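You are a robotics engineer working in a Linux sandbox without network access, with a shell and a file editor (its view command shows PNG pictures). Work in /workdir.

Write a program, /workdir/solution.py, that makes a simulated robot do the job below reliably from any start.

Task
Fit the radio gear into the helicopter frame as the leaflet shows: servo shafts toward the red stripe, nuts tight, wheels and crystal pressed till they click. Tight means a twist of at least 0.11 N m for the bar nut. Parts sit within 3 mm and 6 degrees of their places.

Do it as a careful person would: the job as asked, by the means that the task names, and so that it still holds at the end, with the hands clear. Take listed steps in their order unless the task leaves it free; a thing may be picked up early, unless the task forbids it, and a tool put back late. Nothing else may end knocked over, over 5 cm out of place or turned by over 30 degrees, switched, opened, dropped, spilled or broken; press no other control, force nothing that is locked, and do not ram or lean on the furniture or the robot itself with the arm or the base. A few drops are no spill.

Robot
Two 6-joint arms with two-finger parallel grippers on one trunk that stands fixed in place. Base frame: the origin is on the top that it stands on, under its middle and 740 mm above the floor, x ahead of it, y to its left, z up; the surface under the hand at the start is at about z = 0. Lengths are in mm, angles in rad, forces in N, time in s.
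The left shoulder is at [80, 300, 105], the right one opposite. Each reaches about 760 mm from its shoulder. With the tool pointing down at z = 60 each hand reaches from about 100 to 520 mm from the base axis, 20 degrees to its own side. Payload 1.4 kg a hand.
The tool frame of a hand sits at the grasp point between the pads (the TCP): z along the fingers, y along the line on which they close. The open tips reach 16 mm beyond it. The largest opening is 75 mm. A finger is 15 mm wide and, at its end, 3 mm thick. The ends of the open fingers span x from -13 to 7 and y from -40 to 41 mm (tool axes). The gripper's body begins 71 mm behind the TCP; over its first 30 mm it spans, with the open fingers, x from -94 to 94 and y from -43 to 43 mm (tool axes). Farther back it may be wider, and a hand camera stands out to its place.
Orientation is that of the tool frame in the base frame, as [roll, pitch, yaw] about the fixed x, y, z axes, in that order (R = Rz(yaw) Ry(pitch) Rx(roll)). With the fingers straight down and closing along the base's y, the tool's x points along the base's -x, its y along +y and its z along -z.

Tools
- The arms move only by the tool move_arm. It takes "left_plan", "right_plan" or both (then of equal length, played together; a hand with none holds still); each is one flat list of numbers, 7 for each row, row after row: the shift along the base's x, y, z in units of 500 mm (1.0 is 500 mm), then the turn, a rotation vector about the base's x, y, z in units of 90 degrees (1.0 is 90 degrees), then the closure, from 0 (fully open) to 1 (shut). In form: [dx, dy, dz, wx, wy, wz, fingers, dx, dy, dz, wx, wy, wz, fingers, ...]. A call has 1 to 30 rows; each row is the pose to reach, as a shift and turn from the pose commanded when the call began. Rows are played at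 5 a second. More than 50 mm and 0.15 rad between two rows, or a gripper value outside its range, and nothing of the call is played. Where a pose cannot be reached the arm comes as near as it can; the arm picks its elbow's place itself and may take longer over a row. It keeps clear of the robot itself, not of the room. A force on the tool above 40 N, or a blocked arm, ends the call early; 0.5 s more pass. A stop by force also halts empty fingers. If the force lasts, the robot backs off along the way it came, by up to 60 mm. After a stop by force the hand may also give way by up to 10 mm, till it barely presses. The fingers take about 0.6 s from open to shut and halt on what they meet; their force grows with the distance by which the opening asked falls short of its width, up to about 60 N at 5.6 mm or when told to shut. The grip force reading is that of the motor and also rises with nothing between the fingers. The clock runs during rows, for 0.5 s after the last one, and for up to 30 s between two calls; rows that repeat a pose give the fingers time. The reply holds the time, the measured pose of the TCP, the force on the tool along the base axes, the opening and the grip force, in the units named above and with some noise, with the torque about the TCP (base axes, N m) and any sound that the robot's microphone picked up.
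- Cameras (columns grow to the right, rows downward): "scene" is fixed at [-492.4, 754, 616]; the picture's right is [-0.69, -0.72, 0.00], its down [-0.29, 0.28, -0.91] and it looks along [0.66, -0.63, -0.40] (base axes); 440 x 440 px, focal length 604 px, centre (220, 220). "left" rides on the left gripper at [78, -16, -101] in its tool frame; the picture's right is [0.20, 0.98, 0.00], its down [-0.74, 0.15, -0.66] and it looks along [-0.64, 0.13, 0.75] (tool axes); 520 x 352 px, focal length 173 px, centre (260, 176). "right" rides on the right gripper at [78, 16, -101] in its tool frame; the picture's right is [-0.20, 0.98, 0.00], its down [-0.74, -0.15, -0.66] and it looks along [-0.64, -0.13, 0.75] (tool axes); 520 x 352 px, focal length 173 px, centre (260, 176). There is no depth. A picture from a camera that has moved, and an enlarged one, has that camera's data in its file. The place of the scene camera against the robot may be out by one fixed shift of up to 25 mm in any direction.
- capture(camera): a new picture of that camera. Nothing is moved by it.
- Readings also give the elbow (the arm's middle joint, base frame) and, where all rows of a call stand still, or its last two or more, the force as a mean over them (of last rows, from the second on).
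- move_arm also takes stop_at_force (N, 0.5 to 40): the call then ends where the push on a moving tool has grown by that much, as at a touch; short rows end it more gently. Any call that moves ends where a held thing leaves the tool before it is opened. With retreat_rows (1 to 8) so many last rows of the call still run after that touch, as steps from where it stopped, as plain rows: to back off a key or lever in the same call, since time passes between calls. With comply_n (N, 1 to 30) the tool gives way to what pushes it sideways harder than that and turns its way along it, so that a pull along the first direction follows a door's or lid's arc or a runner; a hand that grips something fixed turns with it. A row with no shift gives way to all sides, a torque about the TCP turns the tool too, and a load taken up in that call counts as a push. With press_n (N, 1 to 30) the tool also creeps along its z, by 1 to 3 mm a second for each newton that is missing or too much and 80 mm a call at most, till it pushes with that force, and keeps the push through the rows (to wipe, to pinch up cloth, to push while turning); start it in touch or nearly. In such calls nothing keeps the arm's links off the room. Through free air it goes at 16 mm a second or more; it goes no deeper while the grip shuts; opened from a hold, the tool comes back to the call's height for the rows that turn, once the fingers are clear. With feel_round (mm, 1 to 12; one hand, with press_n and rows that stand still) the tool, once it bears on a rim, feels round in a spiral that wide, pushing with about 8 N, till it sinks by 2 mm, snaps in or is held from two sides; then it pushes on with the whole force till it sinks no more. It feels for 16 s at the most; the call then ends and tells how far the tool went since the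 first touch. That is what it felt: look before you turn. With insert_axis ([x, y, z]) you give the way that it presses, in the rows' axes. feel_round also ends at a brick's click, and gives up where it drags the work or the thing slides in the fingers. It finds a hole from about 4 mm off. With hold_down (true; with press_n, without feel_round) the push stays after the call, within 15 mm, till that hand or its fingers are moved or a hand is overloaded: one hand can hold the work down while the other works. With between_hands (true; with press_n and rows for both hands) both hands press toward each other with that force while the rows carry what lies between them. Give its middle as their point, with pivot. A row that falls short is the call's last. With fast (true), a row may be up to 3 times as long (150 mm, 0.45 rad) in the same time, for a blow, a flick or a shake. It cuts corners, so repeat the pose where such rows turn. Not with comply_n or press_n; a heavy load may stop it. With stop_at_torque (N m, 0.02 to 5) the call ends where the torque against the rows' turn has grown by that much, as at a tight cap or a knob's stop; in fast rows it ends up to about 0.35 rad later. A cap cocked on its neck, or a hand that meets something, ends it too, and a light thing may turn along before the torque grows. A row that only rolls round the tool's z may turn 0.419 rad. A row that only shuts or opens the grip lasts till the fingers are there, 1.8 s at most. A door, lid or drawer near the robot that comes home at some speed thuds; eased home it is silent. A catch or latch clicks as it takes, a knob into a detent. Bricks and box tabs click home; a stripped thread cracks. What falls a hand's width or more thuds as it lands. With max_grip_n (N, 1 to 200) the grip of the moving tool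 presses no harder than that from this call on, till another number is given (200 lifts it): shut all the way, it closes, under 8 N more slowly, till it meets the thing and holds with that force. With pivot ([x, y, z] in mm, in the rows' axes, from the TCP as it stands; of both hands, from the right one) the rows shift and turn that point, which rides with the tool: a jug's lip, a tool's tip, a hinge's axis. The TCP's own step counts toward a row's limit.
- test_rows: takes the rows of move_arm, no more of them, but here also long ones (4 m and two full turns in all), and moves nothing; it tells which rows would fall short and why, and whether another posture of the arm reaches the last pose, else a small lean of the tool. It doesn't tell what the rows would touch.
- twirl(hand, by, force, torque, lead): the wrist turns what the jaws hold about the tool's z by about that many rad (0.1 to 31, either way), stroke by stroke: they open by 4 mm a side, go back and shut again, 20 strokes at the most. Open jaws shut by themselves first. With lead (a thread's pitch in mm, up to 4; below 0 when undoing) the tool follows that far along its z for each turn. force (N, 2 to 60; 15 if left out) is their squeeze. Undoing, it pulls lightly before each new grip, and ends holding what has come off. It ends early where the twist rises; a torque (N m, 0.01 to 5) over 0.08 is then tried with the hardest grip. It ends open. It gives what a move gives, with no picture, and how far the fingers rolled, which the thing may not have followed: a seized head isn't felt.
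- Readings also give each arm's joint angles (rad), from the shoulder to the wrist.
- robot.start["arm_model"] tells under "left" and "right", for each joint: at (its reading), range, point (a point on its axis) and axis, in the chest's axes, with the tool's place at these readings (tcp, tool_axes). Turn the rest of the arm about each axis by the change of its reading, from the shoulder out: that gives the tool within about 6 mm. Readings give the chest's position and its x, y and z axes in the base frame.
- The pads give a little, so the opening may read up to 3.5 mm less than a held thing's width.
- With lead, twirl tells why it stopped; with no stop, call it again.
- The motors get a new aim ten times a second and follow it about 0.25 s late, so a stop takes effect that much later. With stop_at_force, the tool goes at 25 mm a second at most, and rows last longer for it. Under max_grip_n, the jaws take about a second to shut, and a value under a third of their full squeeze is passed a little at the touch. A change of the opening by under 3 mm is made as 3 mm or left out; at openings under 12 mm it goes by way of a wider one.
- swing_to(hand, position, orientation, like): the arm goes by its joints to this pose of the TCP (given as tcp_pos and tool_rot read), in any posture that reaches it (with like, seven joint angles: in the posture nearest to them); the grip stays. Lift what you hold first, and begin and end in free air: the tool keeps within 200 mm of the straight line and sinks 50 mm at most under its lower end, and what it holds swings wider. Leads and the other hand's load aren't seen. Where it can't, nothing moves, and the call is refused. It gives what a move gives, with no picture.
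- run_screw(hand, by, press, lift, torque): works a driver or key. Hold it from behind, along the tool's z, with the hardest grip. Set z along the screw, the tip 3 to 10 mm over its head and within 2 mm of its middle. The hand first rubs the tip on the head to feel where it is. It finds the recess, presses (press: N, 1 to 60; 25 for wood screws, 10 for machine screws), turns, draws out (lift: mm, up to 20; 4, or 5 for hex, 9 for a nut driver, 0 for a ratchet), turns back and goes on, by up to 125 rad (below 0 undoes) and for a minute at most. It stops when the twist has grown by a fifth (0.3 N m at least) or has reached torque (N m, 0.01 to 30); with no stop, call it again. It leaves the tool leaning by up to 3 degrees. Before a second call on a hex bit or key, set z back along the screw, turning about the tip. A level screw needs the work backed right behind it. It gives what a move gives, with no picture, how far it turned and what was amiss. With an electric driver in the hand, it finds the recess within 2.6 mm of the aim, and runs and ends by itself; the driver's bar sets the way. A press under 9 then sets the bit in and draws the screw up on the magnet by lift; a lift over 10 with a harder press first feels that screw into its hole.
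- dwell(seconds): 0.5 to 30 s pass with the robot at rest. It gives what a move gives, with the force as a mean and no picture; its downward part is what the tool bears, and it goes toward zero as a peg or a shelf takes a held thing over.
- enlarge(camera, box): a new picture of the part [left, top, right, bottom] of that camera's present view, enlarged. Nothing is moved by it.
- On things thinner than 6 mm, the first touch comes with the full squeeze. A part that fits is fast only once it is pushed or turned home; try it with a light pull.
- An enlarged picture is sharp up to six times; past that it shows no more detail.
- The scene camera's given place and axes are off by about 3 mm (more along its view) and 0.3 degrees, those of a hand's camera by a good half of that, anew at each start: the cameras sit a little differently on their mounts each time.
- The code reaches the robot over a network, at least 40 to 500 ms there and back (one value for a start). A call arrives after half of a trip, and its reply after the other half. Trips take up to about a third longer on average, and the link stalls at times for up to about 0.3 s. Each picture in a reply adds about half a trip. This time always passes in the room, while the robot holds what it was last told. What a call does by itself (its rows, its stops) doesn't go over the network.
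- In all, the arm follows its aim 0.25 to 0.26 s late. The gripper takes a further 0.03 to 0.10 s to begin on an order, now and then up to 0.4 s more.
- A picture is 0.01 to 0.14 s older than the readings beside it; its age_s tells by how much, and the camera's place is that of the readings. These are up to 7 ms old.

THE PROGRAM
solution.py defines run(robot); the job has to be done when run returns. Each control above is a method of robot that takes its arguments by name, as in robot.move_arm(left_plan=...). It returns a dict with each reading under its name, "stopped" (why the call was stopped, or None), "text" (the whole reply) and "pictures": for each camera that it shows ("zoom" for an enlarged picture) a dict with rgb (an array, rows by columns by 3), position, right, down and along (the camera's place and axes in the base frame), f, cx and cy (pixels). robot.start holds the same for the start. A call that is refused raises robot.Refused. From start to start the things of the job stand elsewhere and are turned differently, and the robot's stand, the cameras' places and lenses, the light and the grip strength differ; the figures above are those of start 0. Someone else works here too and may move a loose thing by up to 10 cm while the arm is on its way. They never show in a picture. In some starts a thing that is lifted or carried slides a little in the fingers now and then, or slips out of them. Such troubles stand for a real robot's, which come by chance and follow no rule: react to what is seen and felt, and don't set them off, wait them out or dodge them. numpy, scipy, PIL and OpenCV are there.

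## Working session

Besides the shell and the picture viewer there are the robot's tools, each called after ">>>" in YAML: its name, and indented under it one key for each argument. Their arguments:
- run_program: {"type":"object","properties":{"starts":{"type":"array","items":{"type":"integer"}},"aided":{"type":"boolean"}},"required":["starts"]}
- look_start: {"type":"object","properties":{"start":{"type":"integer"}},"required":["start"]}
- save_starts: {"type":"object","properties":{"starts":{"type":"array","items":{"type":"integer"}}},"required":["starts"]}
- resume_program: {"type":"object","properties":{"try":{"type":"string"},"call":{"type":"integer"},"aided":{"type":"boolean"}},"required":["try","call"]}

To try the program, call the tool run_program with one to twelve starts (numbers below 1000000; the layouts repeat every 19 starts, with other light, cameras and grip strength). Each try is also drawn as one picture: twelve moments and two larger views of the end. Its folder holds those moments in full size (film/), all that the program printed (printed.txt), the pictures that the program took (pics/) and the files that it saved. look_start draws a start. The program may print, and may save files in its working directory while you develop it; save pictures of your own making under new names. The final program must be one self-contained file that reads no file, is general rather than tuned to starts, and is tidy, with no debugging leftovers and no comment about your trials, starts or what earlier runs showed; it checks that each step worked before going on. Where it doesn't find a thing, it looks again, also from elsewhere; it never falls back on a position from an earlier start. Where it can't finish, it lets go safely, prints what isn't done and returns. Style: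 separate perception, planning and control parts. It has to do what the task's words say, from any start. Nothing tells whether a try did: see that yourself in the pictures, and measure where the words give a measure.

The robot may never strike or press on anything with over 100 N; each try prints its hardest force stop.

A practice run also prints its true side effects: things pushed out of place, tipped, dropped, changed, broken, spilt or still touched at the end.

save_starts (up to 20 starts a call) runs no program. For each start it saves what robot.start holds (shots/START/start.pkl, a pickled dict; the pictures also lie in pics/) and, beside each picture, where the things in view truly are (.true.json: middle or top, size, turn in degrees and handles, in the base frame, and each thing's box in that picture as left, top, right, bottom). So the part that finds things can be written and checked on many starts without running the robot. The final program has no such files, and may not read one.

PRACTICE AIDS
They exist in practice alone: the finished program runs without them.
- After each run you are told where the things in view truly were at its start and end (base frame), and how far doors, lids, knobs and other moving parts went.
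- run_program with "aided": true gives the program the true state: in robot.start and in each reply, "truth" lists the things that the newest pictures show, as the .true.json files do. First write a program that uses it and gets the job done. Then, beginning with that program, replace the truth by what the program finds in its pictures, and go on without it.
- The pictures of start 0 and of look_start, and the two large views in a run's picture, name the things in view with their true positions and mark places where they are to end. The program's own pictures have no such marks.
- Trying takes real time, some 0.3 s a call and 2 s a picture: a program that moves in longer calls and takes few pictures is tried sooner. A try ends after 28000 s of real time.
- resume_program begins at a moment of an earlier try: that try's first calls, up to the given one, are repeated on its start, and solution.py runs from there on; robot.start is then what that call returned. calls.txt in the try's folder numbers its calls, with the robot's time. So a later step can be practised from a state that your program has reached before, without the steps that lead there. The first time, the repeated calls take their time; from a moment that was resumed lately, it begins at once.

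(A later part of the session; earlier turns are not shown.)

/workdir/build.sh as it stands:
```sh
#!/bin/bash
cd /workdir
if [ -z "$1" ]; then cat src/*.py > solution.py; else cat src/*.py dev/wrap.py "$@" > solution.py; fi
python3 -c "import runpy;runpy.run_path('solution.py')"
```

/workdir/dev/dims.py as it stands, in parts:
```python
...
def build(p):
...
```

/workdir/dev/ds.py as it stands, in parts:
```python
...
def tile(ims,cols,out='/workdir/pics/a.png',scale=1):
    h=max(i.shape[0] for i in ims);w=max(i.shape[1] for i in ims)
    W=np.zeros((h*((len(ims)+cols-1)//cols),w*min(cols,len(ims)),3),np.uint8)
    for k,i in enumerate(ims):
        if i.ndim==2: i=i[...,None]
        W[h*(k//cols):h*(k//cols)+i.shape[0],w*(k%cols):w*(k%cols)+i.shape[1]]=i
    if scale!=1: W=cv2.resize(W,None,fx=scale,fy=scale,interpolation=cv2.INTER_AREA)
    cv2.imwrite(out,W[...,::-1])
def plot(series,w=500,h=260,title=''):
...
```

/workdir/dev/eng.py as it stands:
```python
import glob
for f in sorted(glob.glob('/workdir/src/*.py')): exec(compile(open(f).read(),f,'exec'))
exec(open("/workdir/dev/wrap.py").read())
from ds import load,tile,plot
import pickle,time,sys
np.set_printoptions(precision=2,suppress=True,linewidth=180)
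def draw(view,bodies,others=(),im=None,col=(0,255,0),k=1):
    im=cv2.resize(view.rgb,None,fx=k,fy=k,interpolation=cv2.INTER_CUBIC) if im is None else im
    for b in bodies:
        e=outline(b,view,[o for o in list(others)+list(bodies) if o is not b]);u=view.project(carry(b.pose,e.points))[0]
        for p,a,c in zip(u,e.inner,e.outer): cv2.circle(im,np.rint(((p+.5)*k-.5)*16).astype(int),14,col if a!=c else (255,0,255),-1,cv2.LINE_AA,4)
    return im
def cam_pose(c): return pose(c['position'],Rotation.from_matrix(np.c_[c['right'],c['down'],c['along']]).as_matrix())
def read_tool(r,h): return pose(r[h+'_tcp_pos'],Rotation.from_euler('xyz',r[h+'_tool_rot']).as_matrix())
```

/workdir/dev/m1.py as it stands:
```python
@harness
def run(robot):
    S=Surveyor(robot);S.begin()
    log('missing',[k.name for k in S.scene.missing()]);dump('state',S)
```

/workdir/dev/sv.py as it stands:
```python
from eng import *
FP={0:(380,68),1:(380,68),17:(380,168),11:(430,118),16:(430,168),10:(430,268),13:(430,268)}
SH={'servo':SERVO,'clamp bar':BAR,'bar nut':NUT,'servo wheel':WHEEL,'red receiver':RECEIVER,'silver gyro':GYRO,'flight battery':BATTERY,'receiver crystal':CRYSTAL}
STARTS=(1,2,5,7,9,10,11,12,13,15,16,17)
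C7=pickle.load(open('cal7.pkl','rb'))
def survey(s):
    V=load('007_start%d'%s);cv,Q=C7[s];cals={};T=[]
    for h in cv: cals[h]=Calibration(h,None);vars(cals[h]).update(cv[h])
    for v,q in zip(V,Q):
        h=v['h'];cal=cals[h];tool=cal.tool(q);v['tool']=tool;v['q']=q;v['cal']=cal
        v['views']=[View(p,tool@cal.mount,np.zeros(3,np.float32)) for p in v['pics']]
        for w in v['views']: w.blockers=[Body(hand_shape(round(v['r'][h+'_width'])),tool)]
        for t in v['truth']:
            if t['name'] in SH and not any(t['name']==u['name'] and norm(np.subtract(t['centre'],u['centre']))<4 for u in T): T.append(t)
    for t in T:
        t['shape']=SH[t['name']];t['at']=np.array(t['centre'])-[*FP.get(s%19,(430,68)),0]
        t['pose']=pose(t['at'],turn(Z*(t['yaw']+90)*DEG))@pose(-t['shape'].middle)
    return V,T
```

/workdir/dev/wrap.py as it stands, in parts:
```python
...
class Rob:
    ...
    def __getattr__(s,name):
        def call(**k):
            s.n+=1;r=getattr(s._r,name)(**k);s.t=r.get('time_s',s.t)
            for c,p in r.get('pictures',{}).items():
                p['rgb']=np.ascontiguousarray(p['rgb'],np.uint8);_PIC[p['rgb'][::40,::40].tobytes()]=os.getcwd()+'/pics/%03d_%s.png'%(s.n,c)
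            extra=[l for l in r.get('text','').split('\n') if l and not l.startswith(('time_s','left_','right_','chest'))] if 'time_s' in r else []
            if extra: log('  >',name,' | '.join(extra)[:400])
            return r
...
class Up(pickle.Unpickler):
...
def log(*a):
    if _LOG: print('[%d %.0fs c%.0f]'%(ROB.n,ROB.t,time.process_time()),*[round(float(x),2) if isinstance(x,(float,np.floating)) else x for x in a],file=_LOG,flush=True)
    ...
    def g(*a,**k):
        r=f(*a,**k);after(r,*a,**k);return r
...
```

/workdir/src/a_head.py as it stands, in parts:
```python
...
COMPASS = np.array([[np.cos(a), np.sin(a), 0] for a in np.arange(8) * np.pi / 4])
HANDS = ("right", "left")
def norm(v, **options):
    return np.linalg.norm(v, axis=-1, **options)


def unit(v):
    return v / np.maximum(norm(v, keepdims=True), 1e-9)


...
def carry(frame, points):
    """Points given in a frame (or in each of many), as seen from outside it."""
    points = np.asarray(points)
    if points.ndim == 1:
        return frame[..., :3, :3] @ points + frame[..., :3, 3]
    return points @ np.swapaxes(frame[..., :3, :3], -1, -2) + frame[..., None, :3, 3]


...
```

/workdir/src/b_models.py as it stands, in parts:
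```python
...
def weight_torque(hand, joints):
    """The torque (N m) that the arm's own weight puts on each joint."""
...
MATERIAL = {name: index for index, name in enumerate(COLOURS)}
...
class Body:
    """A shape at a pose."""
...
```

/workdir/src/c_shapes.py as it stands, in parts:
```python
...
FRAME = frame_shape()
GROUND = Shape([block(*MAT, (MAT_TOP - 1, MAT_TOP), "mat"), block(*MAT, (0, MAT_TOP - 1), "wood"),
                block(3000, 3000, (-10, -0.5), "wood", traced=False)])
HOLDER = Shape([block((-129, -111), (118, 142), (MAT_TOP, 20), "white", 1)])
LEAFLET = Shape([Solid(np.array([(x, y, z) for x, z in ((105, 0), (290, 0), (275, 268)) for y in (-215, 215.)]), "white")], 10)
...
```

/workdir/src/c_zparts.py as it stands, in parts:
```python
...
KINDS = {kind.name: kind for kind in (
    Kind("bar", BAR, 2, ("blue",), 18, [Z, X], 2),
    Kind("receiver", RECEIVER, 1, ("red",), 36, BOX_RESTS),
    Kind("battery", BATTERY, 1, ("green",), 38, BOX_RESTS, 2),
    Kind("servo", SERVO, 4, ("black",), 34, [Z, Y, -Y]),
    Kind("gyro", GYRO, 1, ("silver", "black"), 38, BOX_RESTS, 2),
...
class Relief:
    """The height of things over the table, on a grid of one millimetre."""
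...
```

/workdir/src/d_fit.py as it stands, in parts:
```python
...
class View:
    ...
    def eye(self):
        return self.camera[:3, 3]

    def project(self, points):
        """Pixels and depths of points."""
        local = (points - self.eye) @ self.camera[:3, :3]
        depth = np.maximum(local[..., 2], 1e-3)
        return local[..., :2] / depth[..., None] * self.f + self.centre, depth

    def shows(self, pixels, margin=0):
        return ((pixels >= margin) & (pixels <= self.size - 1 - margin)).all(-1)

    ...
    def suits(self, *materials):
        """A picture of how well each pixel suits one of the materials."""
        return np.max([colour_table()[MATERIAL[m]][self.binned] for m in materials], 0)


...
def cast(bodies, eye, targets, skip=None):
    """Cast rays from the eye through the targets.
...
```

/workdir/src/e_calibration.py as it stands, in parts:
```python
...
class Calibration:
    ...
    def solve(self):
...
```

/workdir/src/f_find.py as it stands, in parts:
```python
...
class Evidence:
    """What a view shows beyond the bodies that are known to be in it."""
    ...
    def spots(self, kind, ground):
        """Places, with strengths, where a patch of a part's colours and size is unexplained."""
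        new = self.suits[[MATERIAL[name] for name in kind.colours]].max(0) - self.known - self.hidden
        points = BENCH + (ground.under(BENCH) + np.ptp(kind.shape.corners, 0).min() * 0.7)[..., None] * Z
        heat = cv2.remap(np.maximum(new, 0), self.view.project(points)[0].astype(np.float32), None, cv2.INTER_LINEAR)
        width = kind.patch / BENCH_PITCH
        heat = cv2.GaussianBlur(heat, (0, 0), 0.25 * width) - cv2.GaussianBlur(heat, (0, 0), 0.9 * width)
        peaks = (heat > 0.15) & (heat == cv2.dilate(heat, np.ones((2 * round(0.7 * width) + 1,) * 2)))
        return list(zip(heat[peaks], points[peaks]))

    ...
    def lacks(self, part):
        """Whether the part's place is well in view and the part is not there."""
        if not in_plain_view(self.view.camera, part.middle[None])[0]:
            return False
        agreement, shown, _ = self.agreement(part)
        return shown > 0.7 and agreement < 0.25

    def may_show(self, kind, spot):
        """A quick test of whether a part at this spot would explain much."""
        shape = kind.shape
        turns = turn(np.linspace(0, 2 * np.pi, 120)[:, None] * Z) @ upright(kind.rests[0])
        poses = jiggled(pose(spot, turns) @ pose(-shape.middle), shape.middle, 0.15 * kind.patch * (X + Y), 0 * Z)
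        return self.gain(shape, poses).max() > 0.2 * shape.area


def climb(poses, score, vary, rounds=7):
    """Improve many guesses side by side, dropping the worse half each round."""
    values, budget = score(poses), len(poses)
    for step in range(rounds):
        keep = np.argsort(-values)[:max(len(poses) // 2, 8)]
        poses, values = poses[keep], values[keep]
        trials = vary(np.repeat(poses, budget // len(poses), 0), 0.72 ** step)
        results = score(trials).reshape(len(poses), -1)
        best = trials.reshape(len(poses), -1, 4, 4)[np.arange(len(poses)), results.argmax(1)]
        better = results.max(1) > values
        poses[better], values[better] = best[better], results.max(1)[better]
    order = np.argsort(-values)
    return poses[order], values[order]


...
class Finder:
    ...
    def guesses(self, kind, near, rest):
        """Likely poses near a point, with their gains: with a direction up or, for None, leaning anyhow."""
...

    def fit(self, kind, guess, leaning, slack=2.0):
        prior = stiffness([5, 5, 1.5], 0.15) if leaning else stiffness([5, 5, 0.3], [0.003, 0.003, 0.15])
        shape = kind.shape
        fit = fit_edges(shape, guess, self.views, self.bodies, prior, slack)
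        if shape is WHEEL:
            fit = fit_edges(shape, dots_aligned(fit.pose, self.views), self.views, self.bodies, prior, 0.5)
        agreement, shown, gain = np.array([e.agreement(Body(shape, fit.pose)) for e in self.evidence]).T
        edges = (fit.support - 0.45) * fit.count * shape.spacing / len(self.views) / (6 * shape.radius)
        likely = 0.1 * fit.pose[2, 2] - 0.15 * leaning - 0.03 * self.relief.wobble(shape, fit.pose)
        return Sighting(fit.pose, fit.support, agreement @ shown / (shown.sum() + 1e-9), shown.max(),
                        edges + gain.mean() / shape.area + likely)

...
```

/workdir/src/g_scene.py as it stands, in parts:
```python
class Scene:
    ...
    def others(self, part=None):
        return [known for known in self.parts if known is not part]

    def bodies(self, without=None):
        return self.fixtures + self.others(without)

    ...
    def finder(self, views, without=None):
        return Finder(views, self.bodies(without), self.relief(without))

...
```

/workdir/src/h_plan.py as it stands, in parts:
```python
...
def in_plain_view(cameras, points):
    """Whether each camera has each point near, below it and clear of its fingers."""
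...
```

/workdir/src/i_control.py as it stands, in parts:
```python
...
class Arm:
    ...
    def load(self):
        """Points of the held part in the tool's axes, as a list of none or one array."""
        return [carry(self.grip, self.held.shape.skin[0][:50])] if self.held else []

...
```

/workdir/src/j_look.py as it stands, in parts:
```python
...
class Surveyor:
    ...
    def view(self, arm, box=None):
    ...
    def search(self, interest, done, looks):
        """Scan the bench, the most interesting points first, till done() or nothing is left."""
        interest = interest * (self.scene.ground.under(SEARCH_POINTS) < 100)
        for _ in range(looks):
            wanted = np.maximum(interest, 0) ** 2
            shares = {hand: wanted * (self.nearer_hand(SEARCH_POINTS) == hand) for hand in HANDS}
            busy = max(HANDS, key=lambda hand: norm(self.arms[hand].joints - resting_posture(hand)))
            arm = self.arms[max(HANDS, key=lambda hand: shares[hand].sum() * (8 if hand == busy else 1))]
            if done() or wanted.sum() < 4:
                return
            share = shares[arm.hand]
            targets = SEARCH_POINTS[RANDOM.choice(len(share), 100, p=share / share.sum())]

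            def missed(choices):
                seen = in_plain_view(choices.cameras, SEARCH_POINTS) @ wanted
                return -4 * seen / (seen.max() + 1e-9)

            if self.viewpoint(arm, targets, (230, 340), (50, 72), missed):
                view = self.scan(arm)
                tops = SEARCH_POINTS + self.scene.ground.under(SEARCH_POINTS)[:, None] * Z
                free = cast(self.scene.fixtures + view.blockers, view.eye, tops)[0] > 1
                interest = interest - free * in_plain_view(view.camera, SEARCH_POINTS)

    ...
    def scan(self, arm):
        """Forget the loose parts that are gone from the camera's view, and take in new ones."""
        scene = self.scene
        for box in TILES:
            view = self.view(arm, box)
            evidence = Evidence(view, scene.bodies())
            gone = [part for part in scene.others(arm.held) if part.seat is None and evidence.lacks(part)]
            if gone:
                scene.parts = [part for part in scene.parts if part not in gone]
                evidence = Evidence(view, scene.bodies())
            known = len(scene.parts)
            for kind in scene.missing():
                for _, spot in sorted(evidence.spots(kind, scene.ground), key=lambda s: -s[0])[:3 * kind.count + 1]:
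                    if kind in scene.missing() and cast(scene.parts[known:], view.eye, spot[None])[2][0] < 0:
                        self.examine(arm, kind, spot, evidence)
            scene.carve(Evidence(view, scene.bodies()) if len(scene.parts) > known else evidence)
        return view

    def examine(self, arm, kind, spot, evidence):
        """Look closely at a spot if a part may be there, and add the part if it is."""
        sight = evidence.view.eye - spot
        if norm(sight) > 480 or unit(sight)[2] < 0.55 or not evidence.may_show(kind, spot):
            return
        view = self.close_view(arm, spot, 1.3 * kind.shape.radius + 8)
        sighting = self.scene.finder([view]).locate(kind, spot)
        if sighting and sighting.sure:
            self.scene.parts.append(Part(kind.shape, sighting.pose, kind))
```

>>> run_program:
  starts: [0,10]

```text
start 0: the program ran to its end; ended at 180 s after 93 calls; force stops 0; side effects: none; picture: runs/013_start0/film.png
truly, at the start (base frame, mm): servo middle [410.0, -132.0, 34.0], turned -90.0 degrees; servo middle [437.0, -197.0, 34.0], turned -63.0 degrees; servo middle [309.0, -137.0, 34.0], turned -57.0 degrees; servo middle [320.0, -192.0, 34.0], turned -90.0 degrees; clamp bar middle [255.0, 63.0, 20.0], turned -90.0 degrees; clamp bar middle [163.0, 70.0, 20.0], turned 92.0 degrees; flight battery middle [235.0, 282.0, 27.0], turned -23.0 degrees; silver gyro middle [410.0, 278.0, 29.0], turned -90.0 degrees; red receiver middle [301.0, 262.0, 23.0], turned 167.0 degrees; bar nut middle [255.0, -57.0, 18.0], turned -90.0 degrees; bar nut middle [201.0, -104.0, 18.0], turned 119.0 degrees; servo wheel middle [250.0, -112.0, 17.0], turned -90.0 degrees; servo wheel middle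 [250.0, -167.0, 17.0], turned -90.0 degrees; servo wheel middle [148.0, -126.0, 5.0], turned 153.0 degrees; servo wheel middle [105.0, -38.0, 5.0], turned 30.0 degrees; receiver crystal middle [376.0, 237.0, 15.0], turned -108.0 degrees
truly, at the end (base frame, mm): servo middle [410.0, -132.0, 34.0], turned -90.0 degrees; servo middle [437.0, -197.0, 34.0], turned -63.0 degrees; servo middle [309.0, -137.0, 34.0], turned -57.0 degrees; servo middle [320.0, -192.0, 34.0], turned -90.0 degrees; clamp bar middle [255.0, 63.0, 20.0], turned -90.0 degrees; clamp bar middle [163.0, 70.0, 20.0], turned 92.0 degrees; flight battery middle [235.0, 282.0, 27.0], turned -23.0 degrees; silver gyro middle [410.0, 278.0, 29.0], turned -90.0 degrees; red receiver middle [301.0, 262.0, 23.0], turned 167.0 degrees; bar nut middle [255.0, -57.0, 18.0], turned -90.0 degrees; servo wheel middle [250.0, -167.0, 17.0], turned -90.0 degrees; servo wheel middle [148.0, -126.0, 5.0], turned 153.0 degrees; servo wheel middle [105.0, -38.0, 5.0], turned 30.0 degrees; receiver crystal middle [376.0, 237.0, 15.0], turned -108.0 degrees; orange t-shirt middle [257.0, -376.0, 37.0], its own corners (two of the hem, then the upper outer ends) [[277.0, -431.0, 3.0], [240.0, -377.0, 1.0], [275.0, -284.0, 1.0], [307.0, -355.0, 1.0]], the middle of its top edge [274.0, -337.0, 53.0], 17% lying open; blue plug middle [329.0, -515.0, 7.0], turned -90.0 degrees

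start 10: the program ran to its end; ended at 148 s after 103 calls; force stops 0; side effects: none; picture: runs/013_start10/film.png
truly, at the start (base frame, mm): servo middle [460.0, 68.0, 34.0], turned -90.0 degrees; servo middle [494.0, 16.0, 34.0], turned -170.0 degrees; servo middle [370.0, 68.0, 34.0], turned -90.0 degrees; servo middle [425.0, -6.0, 34.0], turned 49.0 degrees; clamp bar middle [305.0, 263.0, 20.0], turned -90.0 degrees; clamp bar middle [181.0, 331.0, 15.0], turned 121.0 degrees; flight battery middle [212.0, 482.0, 27.0], turned 12.0 degrees; silver gyro middle [487.0, 473.0, 29.0], turned 135.0 degrees; red receiver middle [375.0, 468.0, 23.0], turned -90.0 degrees; bar nut middle [340.0, 141.0, 18.0], turned -157.0 degrees; bar nut middle [200.0, 98.0, 10.0], turned -60.0 degrees; servo wheel middle [297.0, 154.0, 17.0], turned -7.0 degrees; servo wheel middle [300.0, 33.0, 17.0], turned -90.0 degrees; servo wheel middle [158.0, 203.0, 5.0], turned -24.0 degrees; receiver crystal middle [310.0, 375.0, 15.0], turned -1.0 degrees; helicopter frame middle [430.0, 268.0, 45.0], turned -90.0 degrees
truly, at the end (base frame, mm): servo middle [460.0, 68.0, 34.0], turned -90.0 degrees; servo middle [494.0, 16.0, 34.0], turned -170.0 degrees; servo middle [370.0, 68.0, 34.0], turned -90.0 degrees; servo middle [425.0, -6.0, 34.0], turned 49.0 degrees; clamp bar middle [305.0, 263.0, 20.0], turned -90.0 degrees; clamp bar middle [181.0, 331.0, 15.0], turned 121.0 degrees; flight battery middle [212.0, 482.0, 27.0], turned 12.0 degrees; silver gyro middle [487.0, 473.0, 29.0], turned 135.0 degrees; red receiver middle [375.0, 468.0, 23.0], turned -90.0 degrees; bar nut middle [340.0, 141.0, 18.0], turned -157.0 degrees; bar nut middle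 [200.0, 98.0, 10.0], turned -60.0 degrees; servo wheel middle [297.0, 154.0, 17.0], turned -7.0 degrees; servo wheel middle [300.0, 33.0, 17.0], turned -90.0 degrees; servo wheel middle [204.0, 2.0, 10.0], turned -2.0 degrees; servo wheel middle [158.0, 203.0, 5.0], turned -24.0 degrees; receiver crystal middle [310.0, 375.0, 15.0], turned -1.0 degrees
```

```bash
cd /workdir; cut -c1-170 runs/013_start0/log.txt | tail -70
```

```text
[5 7s c1]   > move_arm right joints allow a turn about the tool's z of: [2.094, -2.094]
[6 10s c1]   > move_arm left joints allow a turn about the tool's z of: [2.094, -2.094]
[7 12s c1]   > move_arm right joints allow a turn about the tool's z of: [2.269, -2.269]
[9 16s c1]   > move_arm left joints allow a turn about the tool's z of: [2.269, -2.269]
[11 22s c1]   > move_arm right joints allow a turn about the tool's z of: [1.396, -2.618]
[12 22s c2] find_frame (-16.2 76.4 7.8 y-0.4 t1.8) 0.78 782
[13 22s c3] find_frame (-15.8 77.5 6.7 y-0.3 t1.9) 0.85 784
[13 22s c3] add_frame right (-15.8 77.5 6.7 y-0.3 t1.9) 0.85 784 res [-0.01 -0.01  0.01 -0.01  0.02 -0.  ]
[14 31s c3]   > move_arm right joints allow a turn about the tool's z of: [0.349, -1.396]
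[15 31s c3] add_frame right (-3.2 1.6 -0.8 y-0.1 t1.8) 0.85 472 res [ 0.24  0.11 -0.44 -0.08 -0.58  0.09]
[17 36s c3]   > move_arm right joints allow a turn about the tool's z of: [3.491, -0.524]
[18 36s c3] add_frame right (1.3 -0.9 2.6 y-0.3 t0.4) 0.9 540 res [-0.23  0.35 -0.96 -0.02 -0.44  0.07]
[20 40s c3]   > move_arm right joints allow a turn about the tool's z of: [0.524, -0.175]
[21 40s c3] add_frame right (-0.1 0.6 -0.9 y0.1 t0.3) 0.8 763 res [ 0.12 -0.11  0.34 -0.12 -0.29 -0.  ]
[23 49s c3]   > move_arm right joints allow a turn about the tool's z of: [0.175, -3.84]
[24 50s c3]   > move_arm right joints allow a turn about the tool's z of: [0.175, -3.84]
[25 50s c3] add_frame right (-0.8 -0.2 0.1 y-0.1 t0.3) 0.83 562 res [ 0.18 -0.05 -0.17  0.07 -0.2   0.13]
[27 56s c3]   > move_arm right joints allow a turn about the tool's z of: [2.269, -2.269]
[28 59s c3]   > move_arm left joints allow a turn about the tool's z of: [2.793, -1.396]
[29 59s c4] find_frame (-6.1 1.0 -10.8 y2.8 t2.3) 0.86 811
[30 59s c4] find_frame (-7.2 1.2 -10.3 y2.7 t3.0) 0.91 812
[30 59s c4] add_frame left (-7.2 1.2 -10.3 y2.7 t3.0) 0.91 812 res [-0.01  0.    0.03  0.02 -0.02  0.01]
[31 68s c4]   > move_arm left joints allow a turn about the tool's z of: [0.175, -4.014]
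[32 68s c4] add_frame left (-3.3 -2.1 2.8 y0.1 t1.7) 0.85 632 res [-0.06 -0.02 -0.02  0.1  -0.29 -0.03]
[34 72s c4]   > move_arm left joints allow a turn about the tool's z of: [0.873, -3.316]
[35 72s c4] add_frame left (0.5 -0.4 0.3 y0.1 t0.2) 0.83 380 res [-0.05  0.05 -0.04 -0.07 -0.05 -0.02]
[37 78s c4]   > move_arm left joints allow a turn about the tool's z of: [0.175, -1.222]
[38 78s c4] add_frame left (-0.1 0.4 -0.3 y0.1 t0.3) 0.84 556 res [ 0.09 -0.08  0.24  0.15 -0.16 -0.04]
[40 86s c4]   > move_arm left joints allow a turn about the tool's z of: [3.665, -0.524]
[41 88s c4]   > move_arm left joints allow a turn about the tool's z of: [4.014, -0.175]
[42 88s c4] add_frame left (0.4 0.7 -0.1 y0.0 t0.2) 0.9 436 res [-0.13 -0.13  0.14 -0.08 -0.14  0.03]
[44 96s c5]   > move_arm left joints allow a turn about the tool's z of: [2.094, -2.269]
[46 96s c5] locate bar 1 (-124.7 -5.5 19.7 y0.1 t0.0) sup 0.77 agr 0.98 sh 1.00 m 1.57 True
[47 96s c6] locate servo 1 (-64.1 -231.5 36.6 y47.7 t89.1) sup 0.34 agr 0.80 sh 1.00 m 0.50 False
[48 96s c6] locate wheel 1 (-129.4 -182.4 15.3 y-89.9 t0.2) sup 0.91 agr 0.85 sh 1.00 m 2.22 True
[49 96s c7] locate wheel 1 (-129.4 -237.7 15.4 y-89.9 t0.2) sup 0.88 agr 0.84 sh 1.00 m 2.11 True
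[50 96s c7] locate nut 1 (-124.8 -124.9 17.8 y121.0 t0.0) sup 0.89 agr 0.80 sh 1.00 m 1.83 True
[51 96s c7] locate nut 1 (-178.7 -171.6 18.1 y132.9 t0.1) sup 0.78 agr 0.81 sh 1.00 m 1.84 True
[53 96s c8] locate wheel 1 (38.7 233.8 16.5 y-150.7 t179.9) sup 0.19 agr 0.72 sh 1.00 m 0.21 False
[54 96s c8] locate wheel 1 (68.1 210.1 19.0 y-174.7 t32.6) sup 0.22 agr 0.50 sh 1.00 m -0.24 False
[55 96s c9] locate wheel 1 (25.4 225.1 16.4 y-89.6 t180.0) sup 0.10 agr 0.77 sh 1.00 m 0.15 False
[56 96s c9] locate crystal 1 (-3.6 168.9 15.2 y-16.4 t87.9) sup 0.74 agr 0.80 sh 1.00 m 1.33 True
[57 114s c9]   > move_arm left joints allow a turn about the tool's z of: [2.967, -1.222]
[59 114s c10] locate servo 1 (-59.1 -262.7 32.8 y-0.2 t0.4) sup 0.76 agr 0.70 sh 1.00 m 1.27 True
[60 114s c11] locate servo 1 (-70.4 -206.0 33.6 y33.8 t0.7) sup 0.90 agr 0.83 sh 1.00 m 1.24 True
[61 114s c11] locate wheel 1 (-277.0 -107.3 4.3 y-119.5 t0.1) sup 0.87 agr 0.73 sh 1.00 m 1.83 True
[62 114s c12] locate wheel 1 (-232.8 -197.5 3.9 y-26.6 t0.0) sup 0.87 agr 0.79 sh 1.00 m 1.91 True
[64 114s c12] locate bar 1 (-217.5 1.6 20.1 y-178.5 t0.0) sup 0.90 agr 0.98 sh 0.94 m 1.49 True
[65 126s c12]   > move_arm left joints allow a turn about the tool's z of: [3.142, -1.222]
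[68 126s c13] locate receiver 1 (-78.1 194.3 23.2 y-103.7 t0.2) sup 0.93 agr 0.85 sh 1.00 m 2.33 True
[69 126s c13] locate battery 1 (-143.4 214.8 26.0 y-113.7 t0.1) sup 0.94 agr 0.86 sh 1.00 m 1.80 True
[70 134s c13]   > move_arm left joints allow a turn about the tool's z of: [1.222, -0.873]
[73 140s c14]   > move_arm left joints allow a turn about the tool's z of: [1.92, -2.269]
[76 145s c14]   > move_arm left joints allow a turn about the tool's z of: [1.571, -2.618]
[78 145s c14] locate servo 1 (31.1 -201.1 32.7 y-0.3 t0.4) sup 0.89 agr 0.75 sh 1.00 m 1.28 True
[80 154s c14]   > move_arm left joints allow a turn about the tool's z of: [0.524, -4.189]
[83 163s c15]   > move_arm left joints allow a turn about the tool's z of: [3.142, -1.047]
[84 164s c15]   > move_arm left joints allow a turn about the tool's z of: [3.142, -1.047]
[87 170s c15]   > move_arm left joints allow a turn about the tool's z of: [0.698, -1.396]
[90 177s c15]   > move_arm left joints allow a turn about the tool's z of: [0.349, -0.873]
[93 177s c16] locate gyro 1 (-517.1 -70.9 20.0 y89.8 t90.0) sup 0.14 agr 0.61 sh 0.95 m 0.03 False
[93 177s c16] missing ['servo', 'gyro']
[93 177s c16] end
```

```bash
cd /workdir/dev; sed -i "s/not l.startswith(('time_s','left_','right_','chest'))/not l.startswith(('time_s','left_','right_','chest','left joints','right joints'))/" wrap.py; grep -v move_arm ../runs/013_start10/log.txt | cut -c1-130 | tail -32; cat > j4.py <<'E'
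from sv import *
D,MC=pickle.load(open('col.pkl','rb'))
FIX=[Body(FRAME,np.eye(4)),Body(GROUND,np.eye(4)),Body(HOLDER,np.eye(4)),Body(LEAFLET,np.eye(4))];R=Relief(FIX)
ims=[];st={k:[] for k in KINDS};fp={k:0 for k in KINDS};nv=0
for s in STARTS:
    V,T=survey(s)
    for h in HANDS:
        mc=np.median([MC[s,i] for i,v in enumerate(V) if v['h']==h],0)
        for v in V:
            if v['h']==h:
                for w in v['views']: w.mat_colour=mc
    for v in V:
      if v['tag']=='survey':
        for w in v['views'][1:3]:
            E=Evidence(w,FIX);nv+=1
            for kind in KINDS.values():
                sp=[(a,p,E.may_show(kind,p)) for a,p in E.spots(kind,R) if in_plain_view(w.camera,p[None])[0]]
                ts=[t for t in T if t['shape'] is kind.shape]
                fp[kind.name]+=sum(m and all(norm(p-t['at'])>t['shape'].radius for t in T) for a,p,m in sp)
                for t in ts:
                    p,d=w.project(t['at'])
                    if in_plain_view(w.camera,t['at']+COMPASS*15).all() and w.shows(p,20) and (cast(w.blockers+FIX[:2],w.eye,t['at']+COMPASS*8+3*Z)[0]>1).all():
                        c=[(a,m) for a,q,m in sp if norm(q-t['at'])<kind.shape.radius];st[kind.name].append(max(c,default=(0,0)))
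                        if not any(m for a,m in c):
                            k=160/(3*kind.shape.radius*w.f/d);new=E.suits[[MATERIAL[n] for n in kind.colours]].max(0)
                            for im in (w.rgb,(np.dstack([new,E.known,E.hidden])*255).astype(np.uint8)): ims.append(cv2.getRectSubPix(cv2.resize(im,None,fx=k,fy=k),(160,160),tuple(map(float,p*k))))
for k,v in st.items(): v=np.array(v);print(k,len(v),np.percentile(v[:,0],[5,20,50]),v[:,1].mean().round(2),'fp',fp[k],nv)
tile(ims[:60],10)
E
python3 j4.py
```

```text
[46 77s c6] locate servo 1 (-59.2 -200.3 32.6 y-0.1 t0.2) sup 0.93 agr 0.78 sh 1.00 m 1.28 True
[47 77s c6] locate wheel 1 (34.8 -210.4 18.8 y-149.3 t32.6) sup 0.27 agr 0.67 sh 1.00 m 0.31 False
[48 77s c7] locate wheel 1 (-132.6 -113.7 15.1 y-127.2 t0.2) sup 0.85 agr 0.89 sh 1.00 m 1.76 True
[49 77s c7] locate nut 1 (-89.3 -126.8 16.9 y-162.2 t0.1) sup 0.70 agr 0.60 sh 1.00 m 0.79 True
[51 77s c7] locate wheel 1 (-129.7 -235.8 15.4 y-120.0 t0.2) sup 0.94 agr 0.88 sh 1.00 m 2.32 True
[52 77s c8] locate nut 1 (-229.4 -169.2 11.1 y-57.9 t82.5) sup 0.87 agr 0.95 sh 1.00 m 1.29 True
[55 84s c8] locate receiver 1 (-55.0 200.3 23.3 y-0.7 t0.3) sup 0.92 agr 0.84 sh 1.00 m 2.22 True
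[57 84s c9] locate bar 1 (-235.6 43.5 20.3 y-149.3 t0.1) sup 0.59 agr 0.91 sh 0.74 m 1.06 True
[58 84s c10] locate bar 1 (-125.1 -4.9 19.9 y-0.1 t0.1) sup 0.86 agr 0.96 sh 0.33 m 0.98 False
[59 84s c10] locate bar 1 None
[60 84s c11] locate wheel 1 (-221.2 238.9 16.7 y-78.1 t0.1) sup 0.32 agr 0.66 sh 1.00 m 0.18 False
[61 84s c11] locate crystal 1 (-119.5 107.7 14.8 y89.5 t87.8) sup 0.70 agr 0.70 sh 1.00 m 0.88 True
[64 96s c12] locate gyro 1 (-510.6 140.4 25.2 y-65.3 t84.5) sup 0.16 agr 0.69 sh 1.00 m 0.20 False
[65 96s c13] locate gyro 1 (-373.8 318.8 20.0 y-0.2 t90.0) sup 0.14 agr 0.55 sh 1.00 m 0.03 False
[66 96s c14] locate wheel 1 (-230.7 231.1 4.1 y-3.8 t179.9) sup 0.24 agr 0.66 sh 0.95 m 0.21 False
[67 96s c14] locate wheel 1 (-324.2 307.8 11.5 y53.1 t114.8) sup 0.15 agr 0.86 sh 1.00 m 0.33 False
[68 96s c15] locate wheel 1 (-447.9 307.4 11.7 y-154.4 t104.4) sup 0.11 agr 0.87 sh 1.00 m 0.47 False
[69 96s c16] locate wheel 1 (-384.2 307.7 11.6 y170.9 t111.8) sup 0.11 agr 0.85 sh 1.00 m 0.39 False
[70 96s c16] locate wheel 1 (-478.7 308.8 11.8 y-165.5 t117.7) sup 0.11 agr 0.86 sh 1.00 m 0.64 False
[74 108s c17] locate wheel 1 (-273.9 -64.7 3.7 y-144.0 t0.6) sup 0.87 agr 0.82 sh 1.00 m 2.21 True
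[76 108s c17] locate servo 1 (-4.7 -274.9 32.8 y138.6 t0.4) sup 0.95 agr 0.77 sh 1.00 m 1.23 True
[77 108s c18] locate servo 1 (64.4 -252.6 32.7 y-79.1 t0.5) sup 0.81 agr 0.69 sh 1.00 m 1.05 True
[78 108s c19] locate wheel 1 (46.4 -199.0 16.4 y142.6 t0.0) sup 0.21 agr 0.50 sh 0.79 m 0.07 False
[81 115s c19] locate bar 1 (-123.8 -4.1 20.1 y-0.0 t0.1) sup 0.99 agr 0.98 sh 1.00 m 1.78 True
[83 115s c19] locate servo 1 (31.8 -200.0 33.2 y-1.0 t0.3) sup 0.96 agr 0.79 sh 0.91 m 1.06 True
[86 121s c20] locate wheel 1 (-222.6 -269.1 7.6 y-103.3 t69.3) sup 0.89 agr 0.78 sh 1.00 m 1.53 True
[91 127s c21] locate battery 1 (-218.1 215.1 26.6 y102.7 t0.2) sup 0.94 agr 0.87 sh 1.00 m 1.74 True
[92 127s c22] locate gyro 1 (-339.3 319.4 20.1 y0.3 t90.0) sup 0.27 agr 0.56 sh 0.95 m 0.15 False
[99 140s c23] locate gyro 1 (-435.2 339.0 19.9 y-139.2 t89.9) sup 0.19 agr 0.69 sh 1.00 m 0.13 False
[102 146s c24] locate gyro 1 (-517.0 -245.2 20.0 y90.1 t90.0) sup 0.20 agr 0.67 sh 0.63 m 0.18 False
[103 146s c24] missing ['gyro']
[103 146s c24] end
bar 30 [0.6  0.61 0.62] 0.13 fp 0 154
receiver 24 [0.65 0.66 0.68] 0.92 fp 0 154
battery 16 [0.47 0.5  0.61] 0.5 fp 0 154
servo 94 [0.32 0.36 0.4 ] 0.3 fp 42 154
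gyro 17 [0.41 0.44 0.48] 0.41 fp 30 154
wheel 77 [0.34 0.47 0.65] 0.91 fp 73 154
nut 36 [0.53 0.59 0.66] 0.97 fp 6 154
crystal 14 [0.33 0.47 0.7 ] 0.79 fp 40 154
```

```bash
cd /workdir && python3 - <<'E'
p='src/f_find.py';s=open(p).read()
a=s.index('    def may_show(');b=s.index('def climb(')
s=s[:a].rstrip()+'\n\n\n'+s[b:]
s=s.replace("peaks = (heat > 0.15)","peaks = (heat > 0.2)")
s=s.replace('''    def fit(self, kind''','''    def glimpse(self, kind, near):
        """Roughly where a part's middle would be near a point; None if it would explain little."""
        guess, gain = max((self.guesses(kind, near, rest)[0] for rest in kind.rests[:2]), key=lambda g: g[1])
        return carry(guess, kind.shape.middle) if gain > 0.2 else None

    def fit(self, kind''')
open(p,'w').write(s)
p='src/j_look.py';s=open(p).read()
s=s.replace('''            evidence = Evidence(view, scene.bodies())
            gone = [part for part in scene.others(arm.held) if part.seat is None and evidence.lacks(part)]
''','''            finder = scene.finder([view])
            gone = [part for part in scene.others(arm.held) if part.seat is None and finder.evidence[0].lacks(part)]
''').replace('''                evidence = Evidence(view, scene.bodies())
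            known = len(scene.parts)
''','''                finder = scene.finder([view])
            evidence, known = finder.evidence[0], len(scene.parts)
''').replace("self.examine(arm, kind, spot, evidence)","self.examine(arm, kind, spot, finder)").replace("def examine(self, arm, kind, spot, evidence)","def examine(self, arm, kind, spot, finder)")
s=s.replace('''        sight = evidence.view.eye - spot
        if norm(sight) > 480 or unit(sight)[2] < 0.55 or not evidence.may_show(kind, spot):
            return
''','''        sight = finder.views[0].eye - spot
        spot = finder.glimpse(kind, spot) if norm(sight) < 480 and unit(sight)[2] > 0.55 else None
        if spot is None:
            return
''').replace("(8 if hand == busy else 1)","(3 if hand == busy else 1)")
open(p,'w').write(s)
E
cd dev; sed -i 's/E=Evidence(w,FIX)/F=Finder([w],FIX,R);E=F.evidence[0]/;s/E.may_show(kind,p)/F.glimpse(kind,p) is not None/' j4.py; time python3 j4.py
```

```text
bar 30 [0.6  0.61 0.62] 1.0 fp 2 154
receiver 24 [0.65 0.66 0.68] 1.0 fp 0 154
battery 16 [0.47 0.5  0.61] 1.0 fp 0 154
servo 94 [0.32 0.36 0.4 ] 0.88 fp 45 154
gyro 17 [0.41 0.44 0.48] 0.76 fp 39 154
wheel 77 [0.34 0.47 0.65] 0.94 fp 70 154
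nut 36 [0.53 0.59 0.66] 0.97 fp 6 154
crystal 14 [0.33 0.47 0.7 ] 1.0 fp 45 154
real	2m12.415s
user	2m11.188s
sys	0m0.175s
```

View /workdir/pics/a.png

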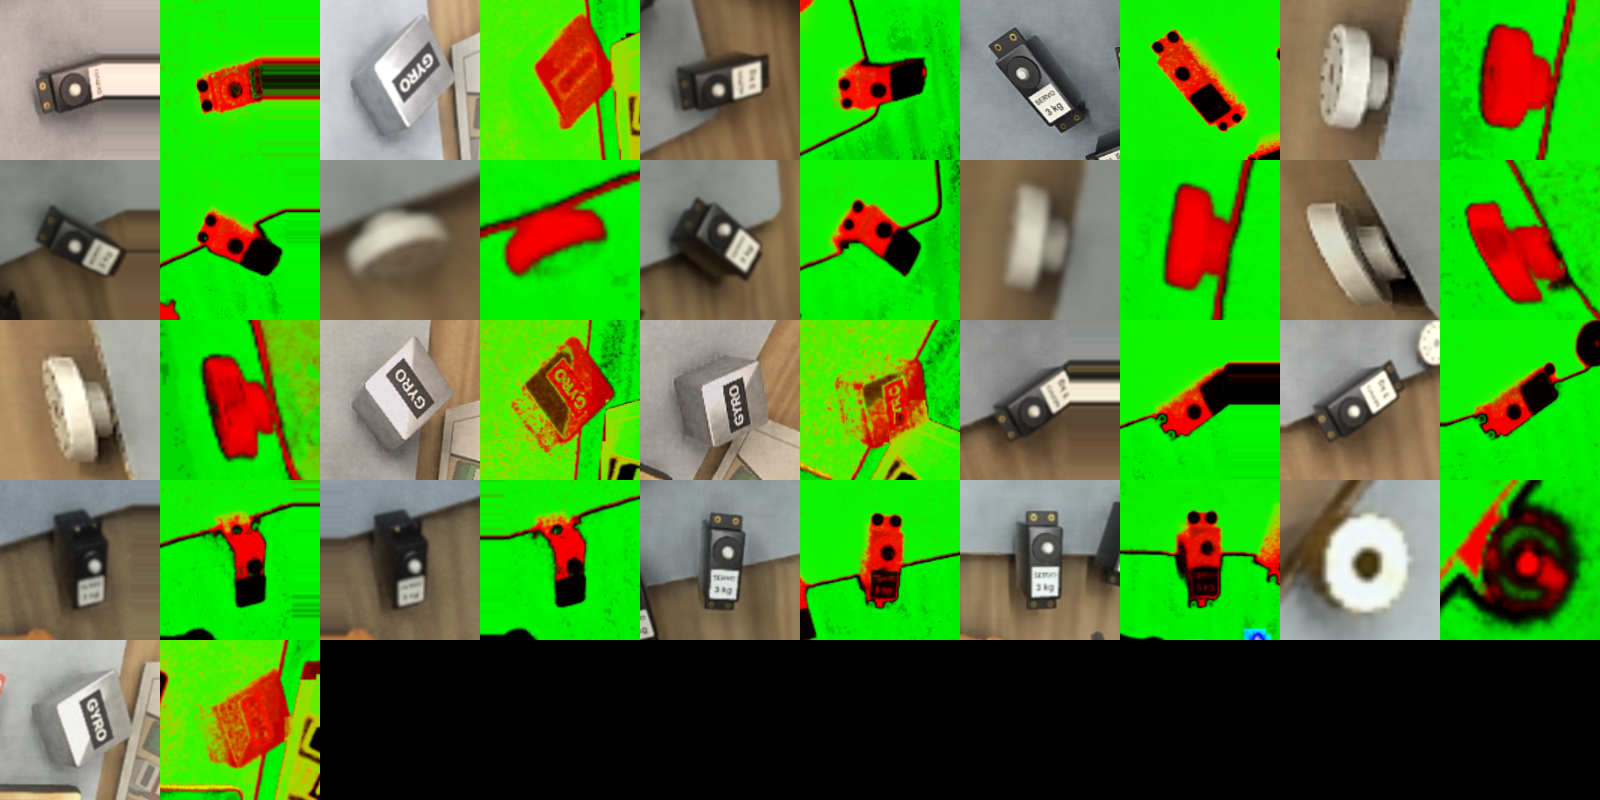

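```bash
cd /workdir; sed -i 's/peaks = (heat > 0.2)/peaks = (heat > 0.26)/;s/if gain > 0.2 else None/if gain > 0.04 else None/' src/f_find.py; cd dev; cat > fr.py <<'E'
from eng import *
R=[(f,)+r for a in sys.argv[1:] for f in glob.glob('/workdir/runs/%s*/fr.pkl'%a) for r in pickle.load(open(f,'rb')) if r[1]>10]
T=np.array([weight_torque(r[1],r[3]) for r in R]);W=np.array([r[4] for r in R]);L=np.array([r[5] for r in R])*1e3;Q=np.array([r[3] for r in R])
ims=[]
for j in range(6):
    m=W[:,j]!=0;A=np.c_[np.ones(m.sum()),T[m,j],W[m,j],W[m,j]*abs(T[m,j])];w=np.ones(len(A))
    for _ in range(5): x=np.linalg.solve((A.T*w)@A+1e-2*np.eye(4),(A.T*w)@L[m,j]);r=L[m,j]-A@x;w=1/(1+(r/4)**2)
    print(j+1,m.sum(),x,'sd',r.std().round(2),'mad',np.median(abs(r)).round(2),'tau',T[m,j].min().round(2),T[m,j].max().round(2))
    P=np.c_[T[m,j] if j in(1,2,3,4) else Q[m,j],L[m,j].clip(-60,60)];ims.append(plot([p[np.argsort(p[:,0])] for p in (P[W[m,j]>0],P[W[m,j]<0])],title='j%d'%(j+1)))
tile(ims,3)
E
python3 fr.py 013
```

```text
1 37 [-0.42  0.    7.33  0.  ] sd 2.4 mad 1.66 tau 0.0 0.0
2 30 [-2.02  0.03  2.18  2.58] sd 3.66 mad 2.73 tau 0.56 12.5
3 38 [-6.44  0.41 14.46  0.73] sd 5.89 mad 3.21 tau 3.03 6.66
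4 30 [ 1.45 -4.35 11.65  5.13] sd 6.4 mad 2.13 tau -0.26 1.34
5 39 [-0.48 -7.32 14.19 11.4 ] sd 3.0 mad 2.27 tau -0.5 0.53
6 40 [-0.92 25.97 16.13 -7.58] sd 3.86 mad 2.35 tau -0.06 0.07
```

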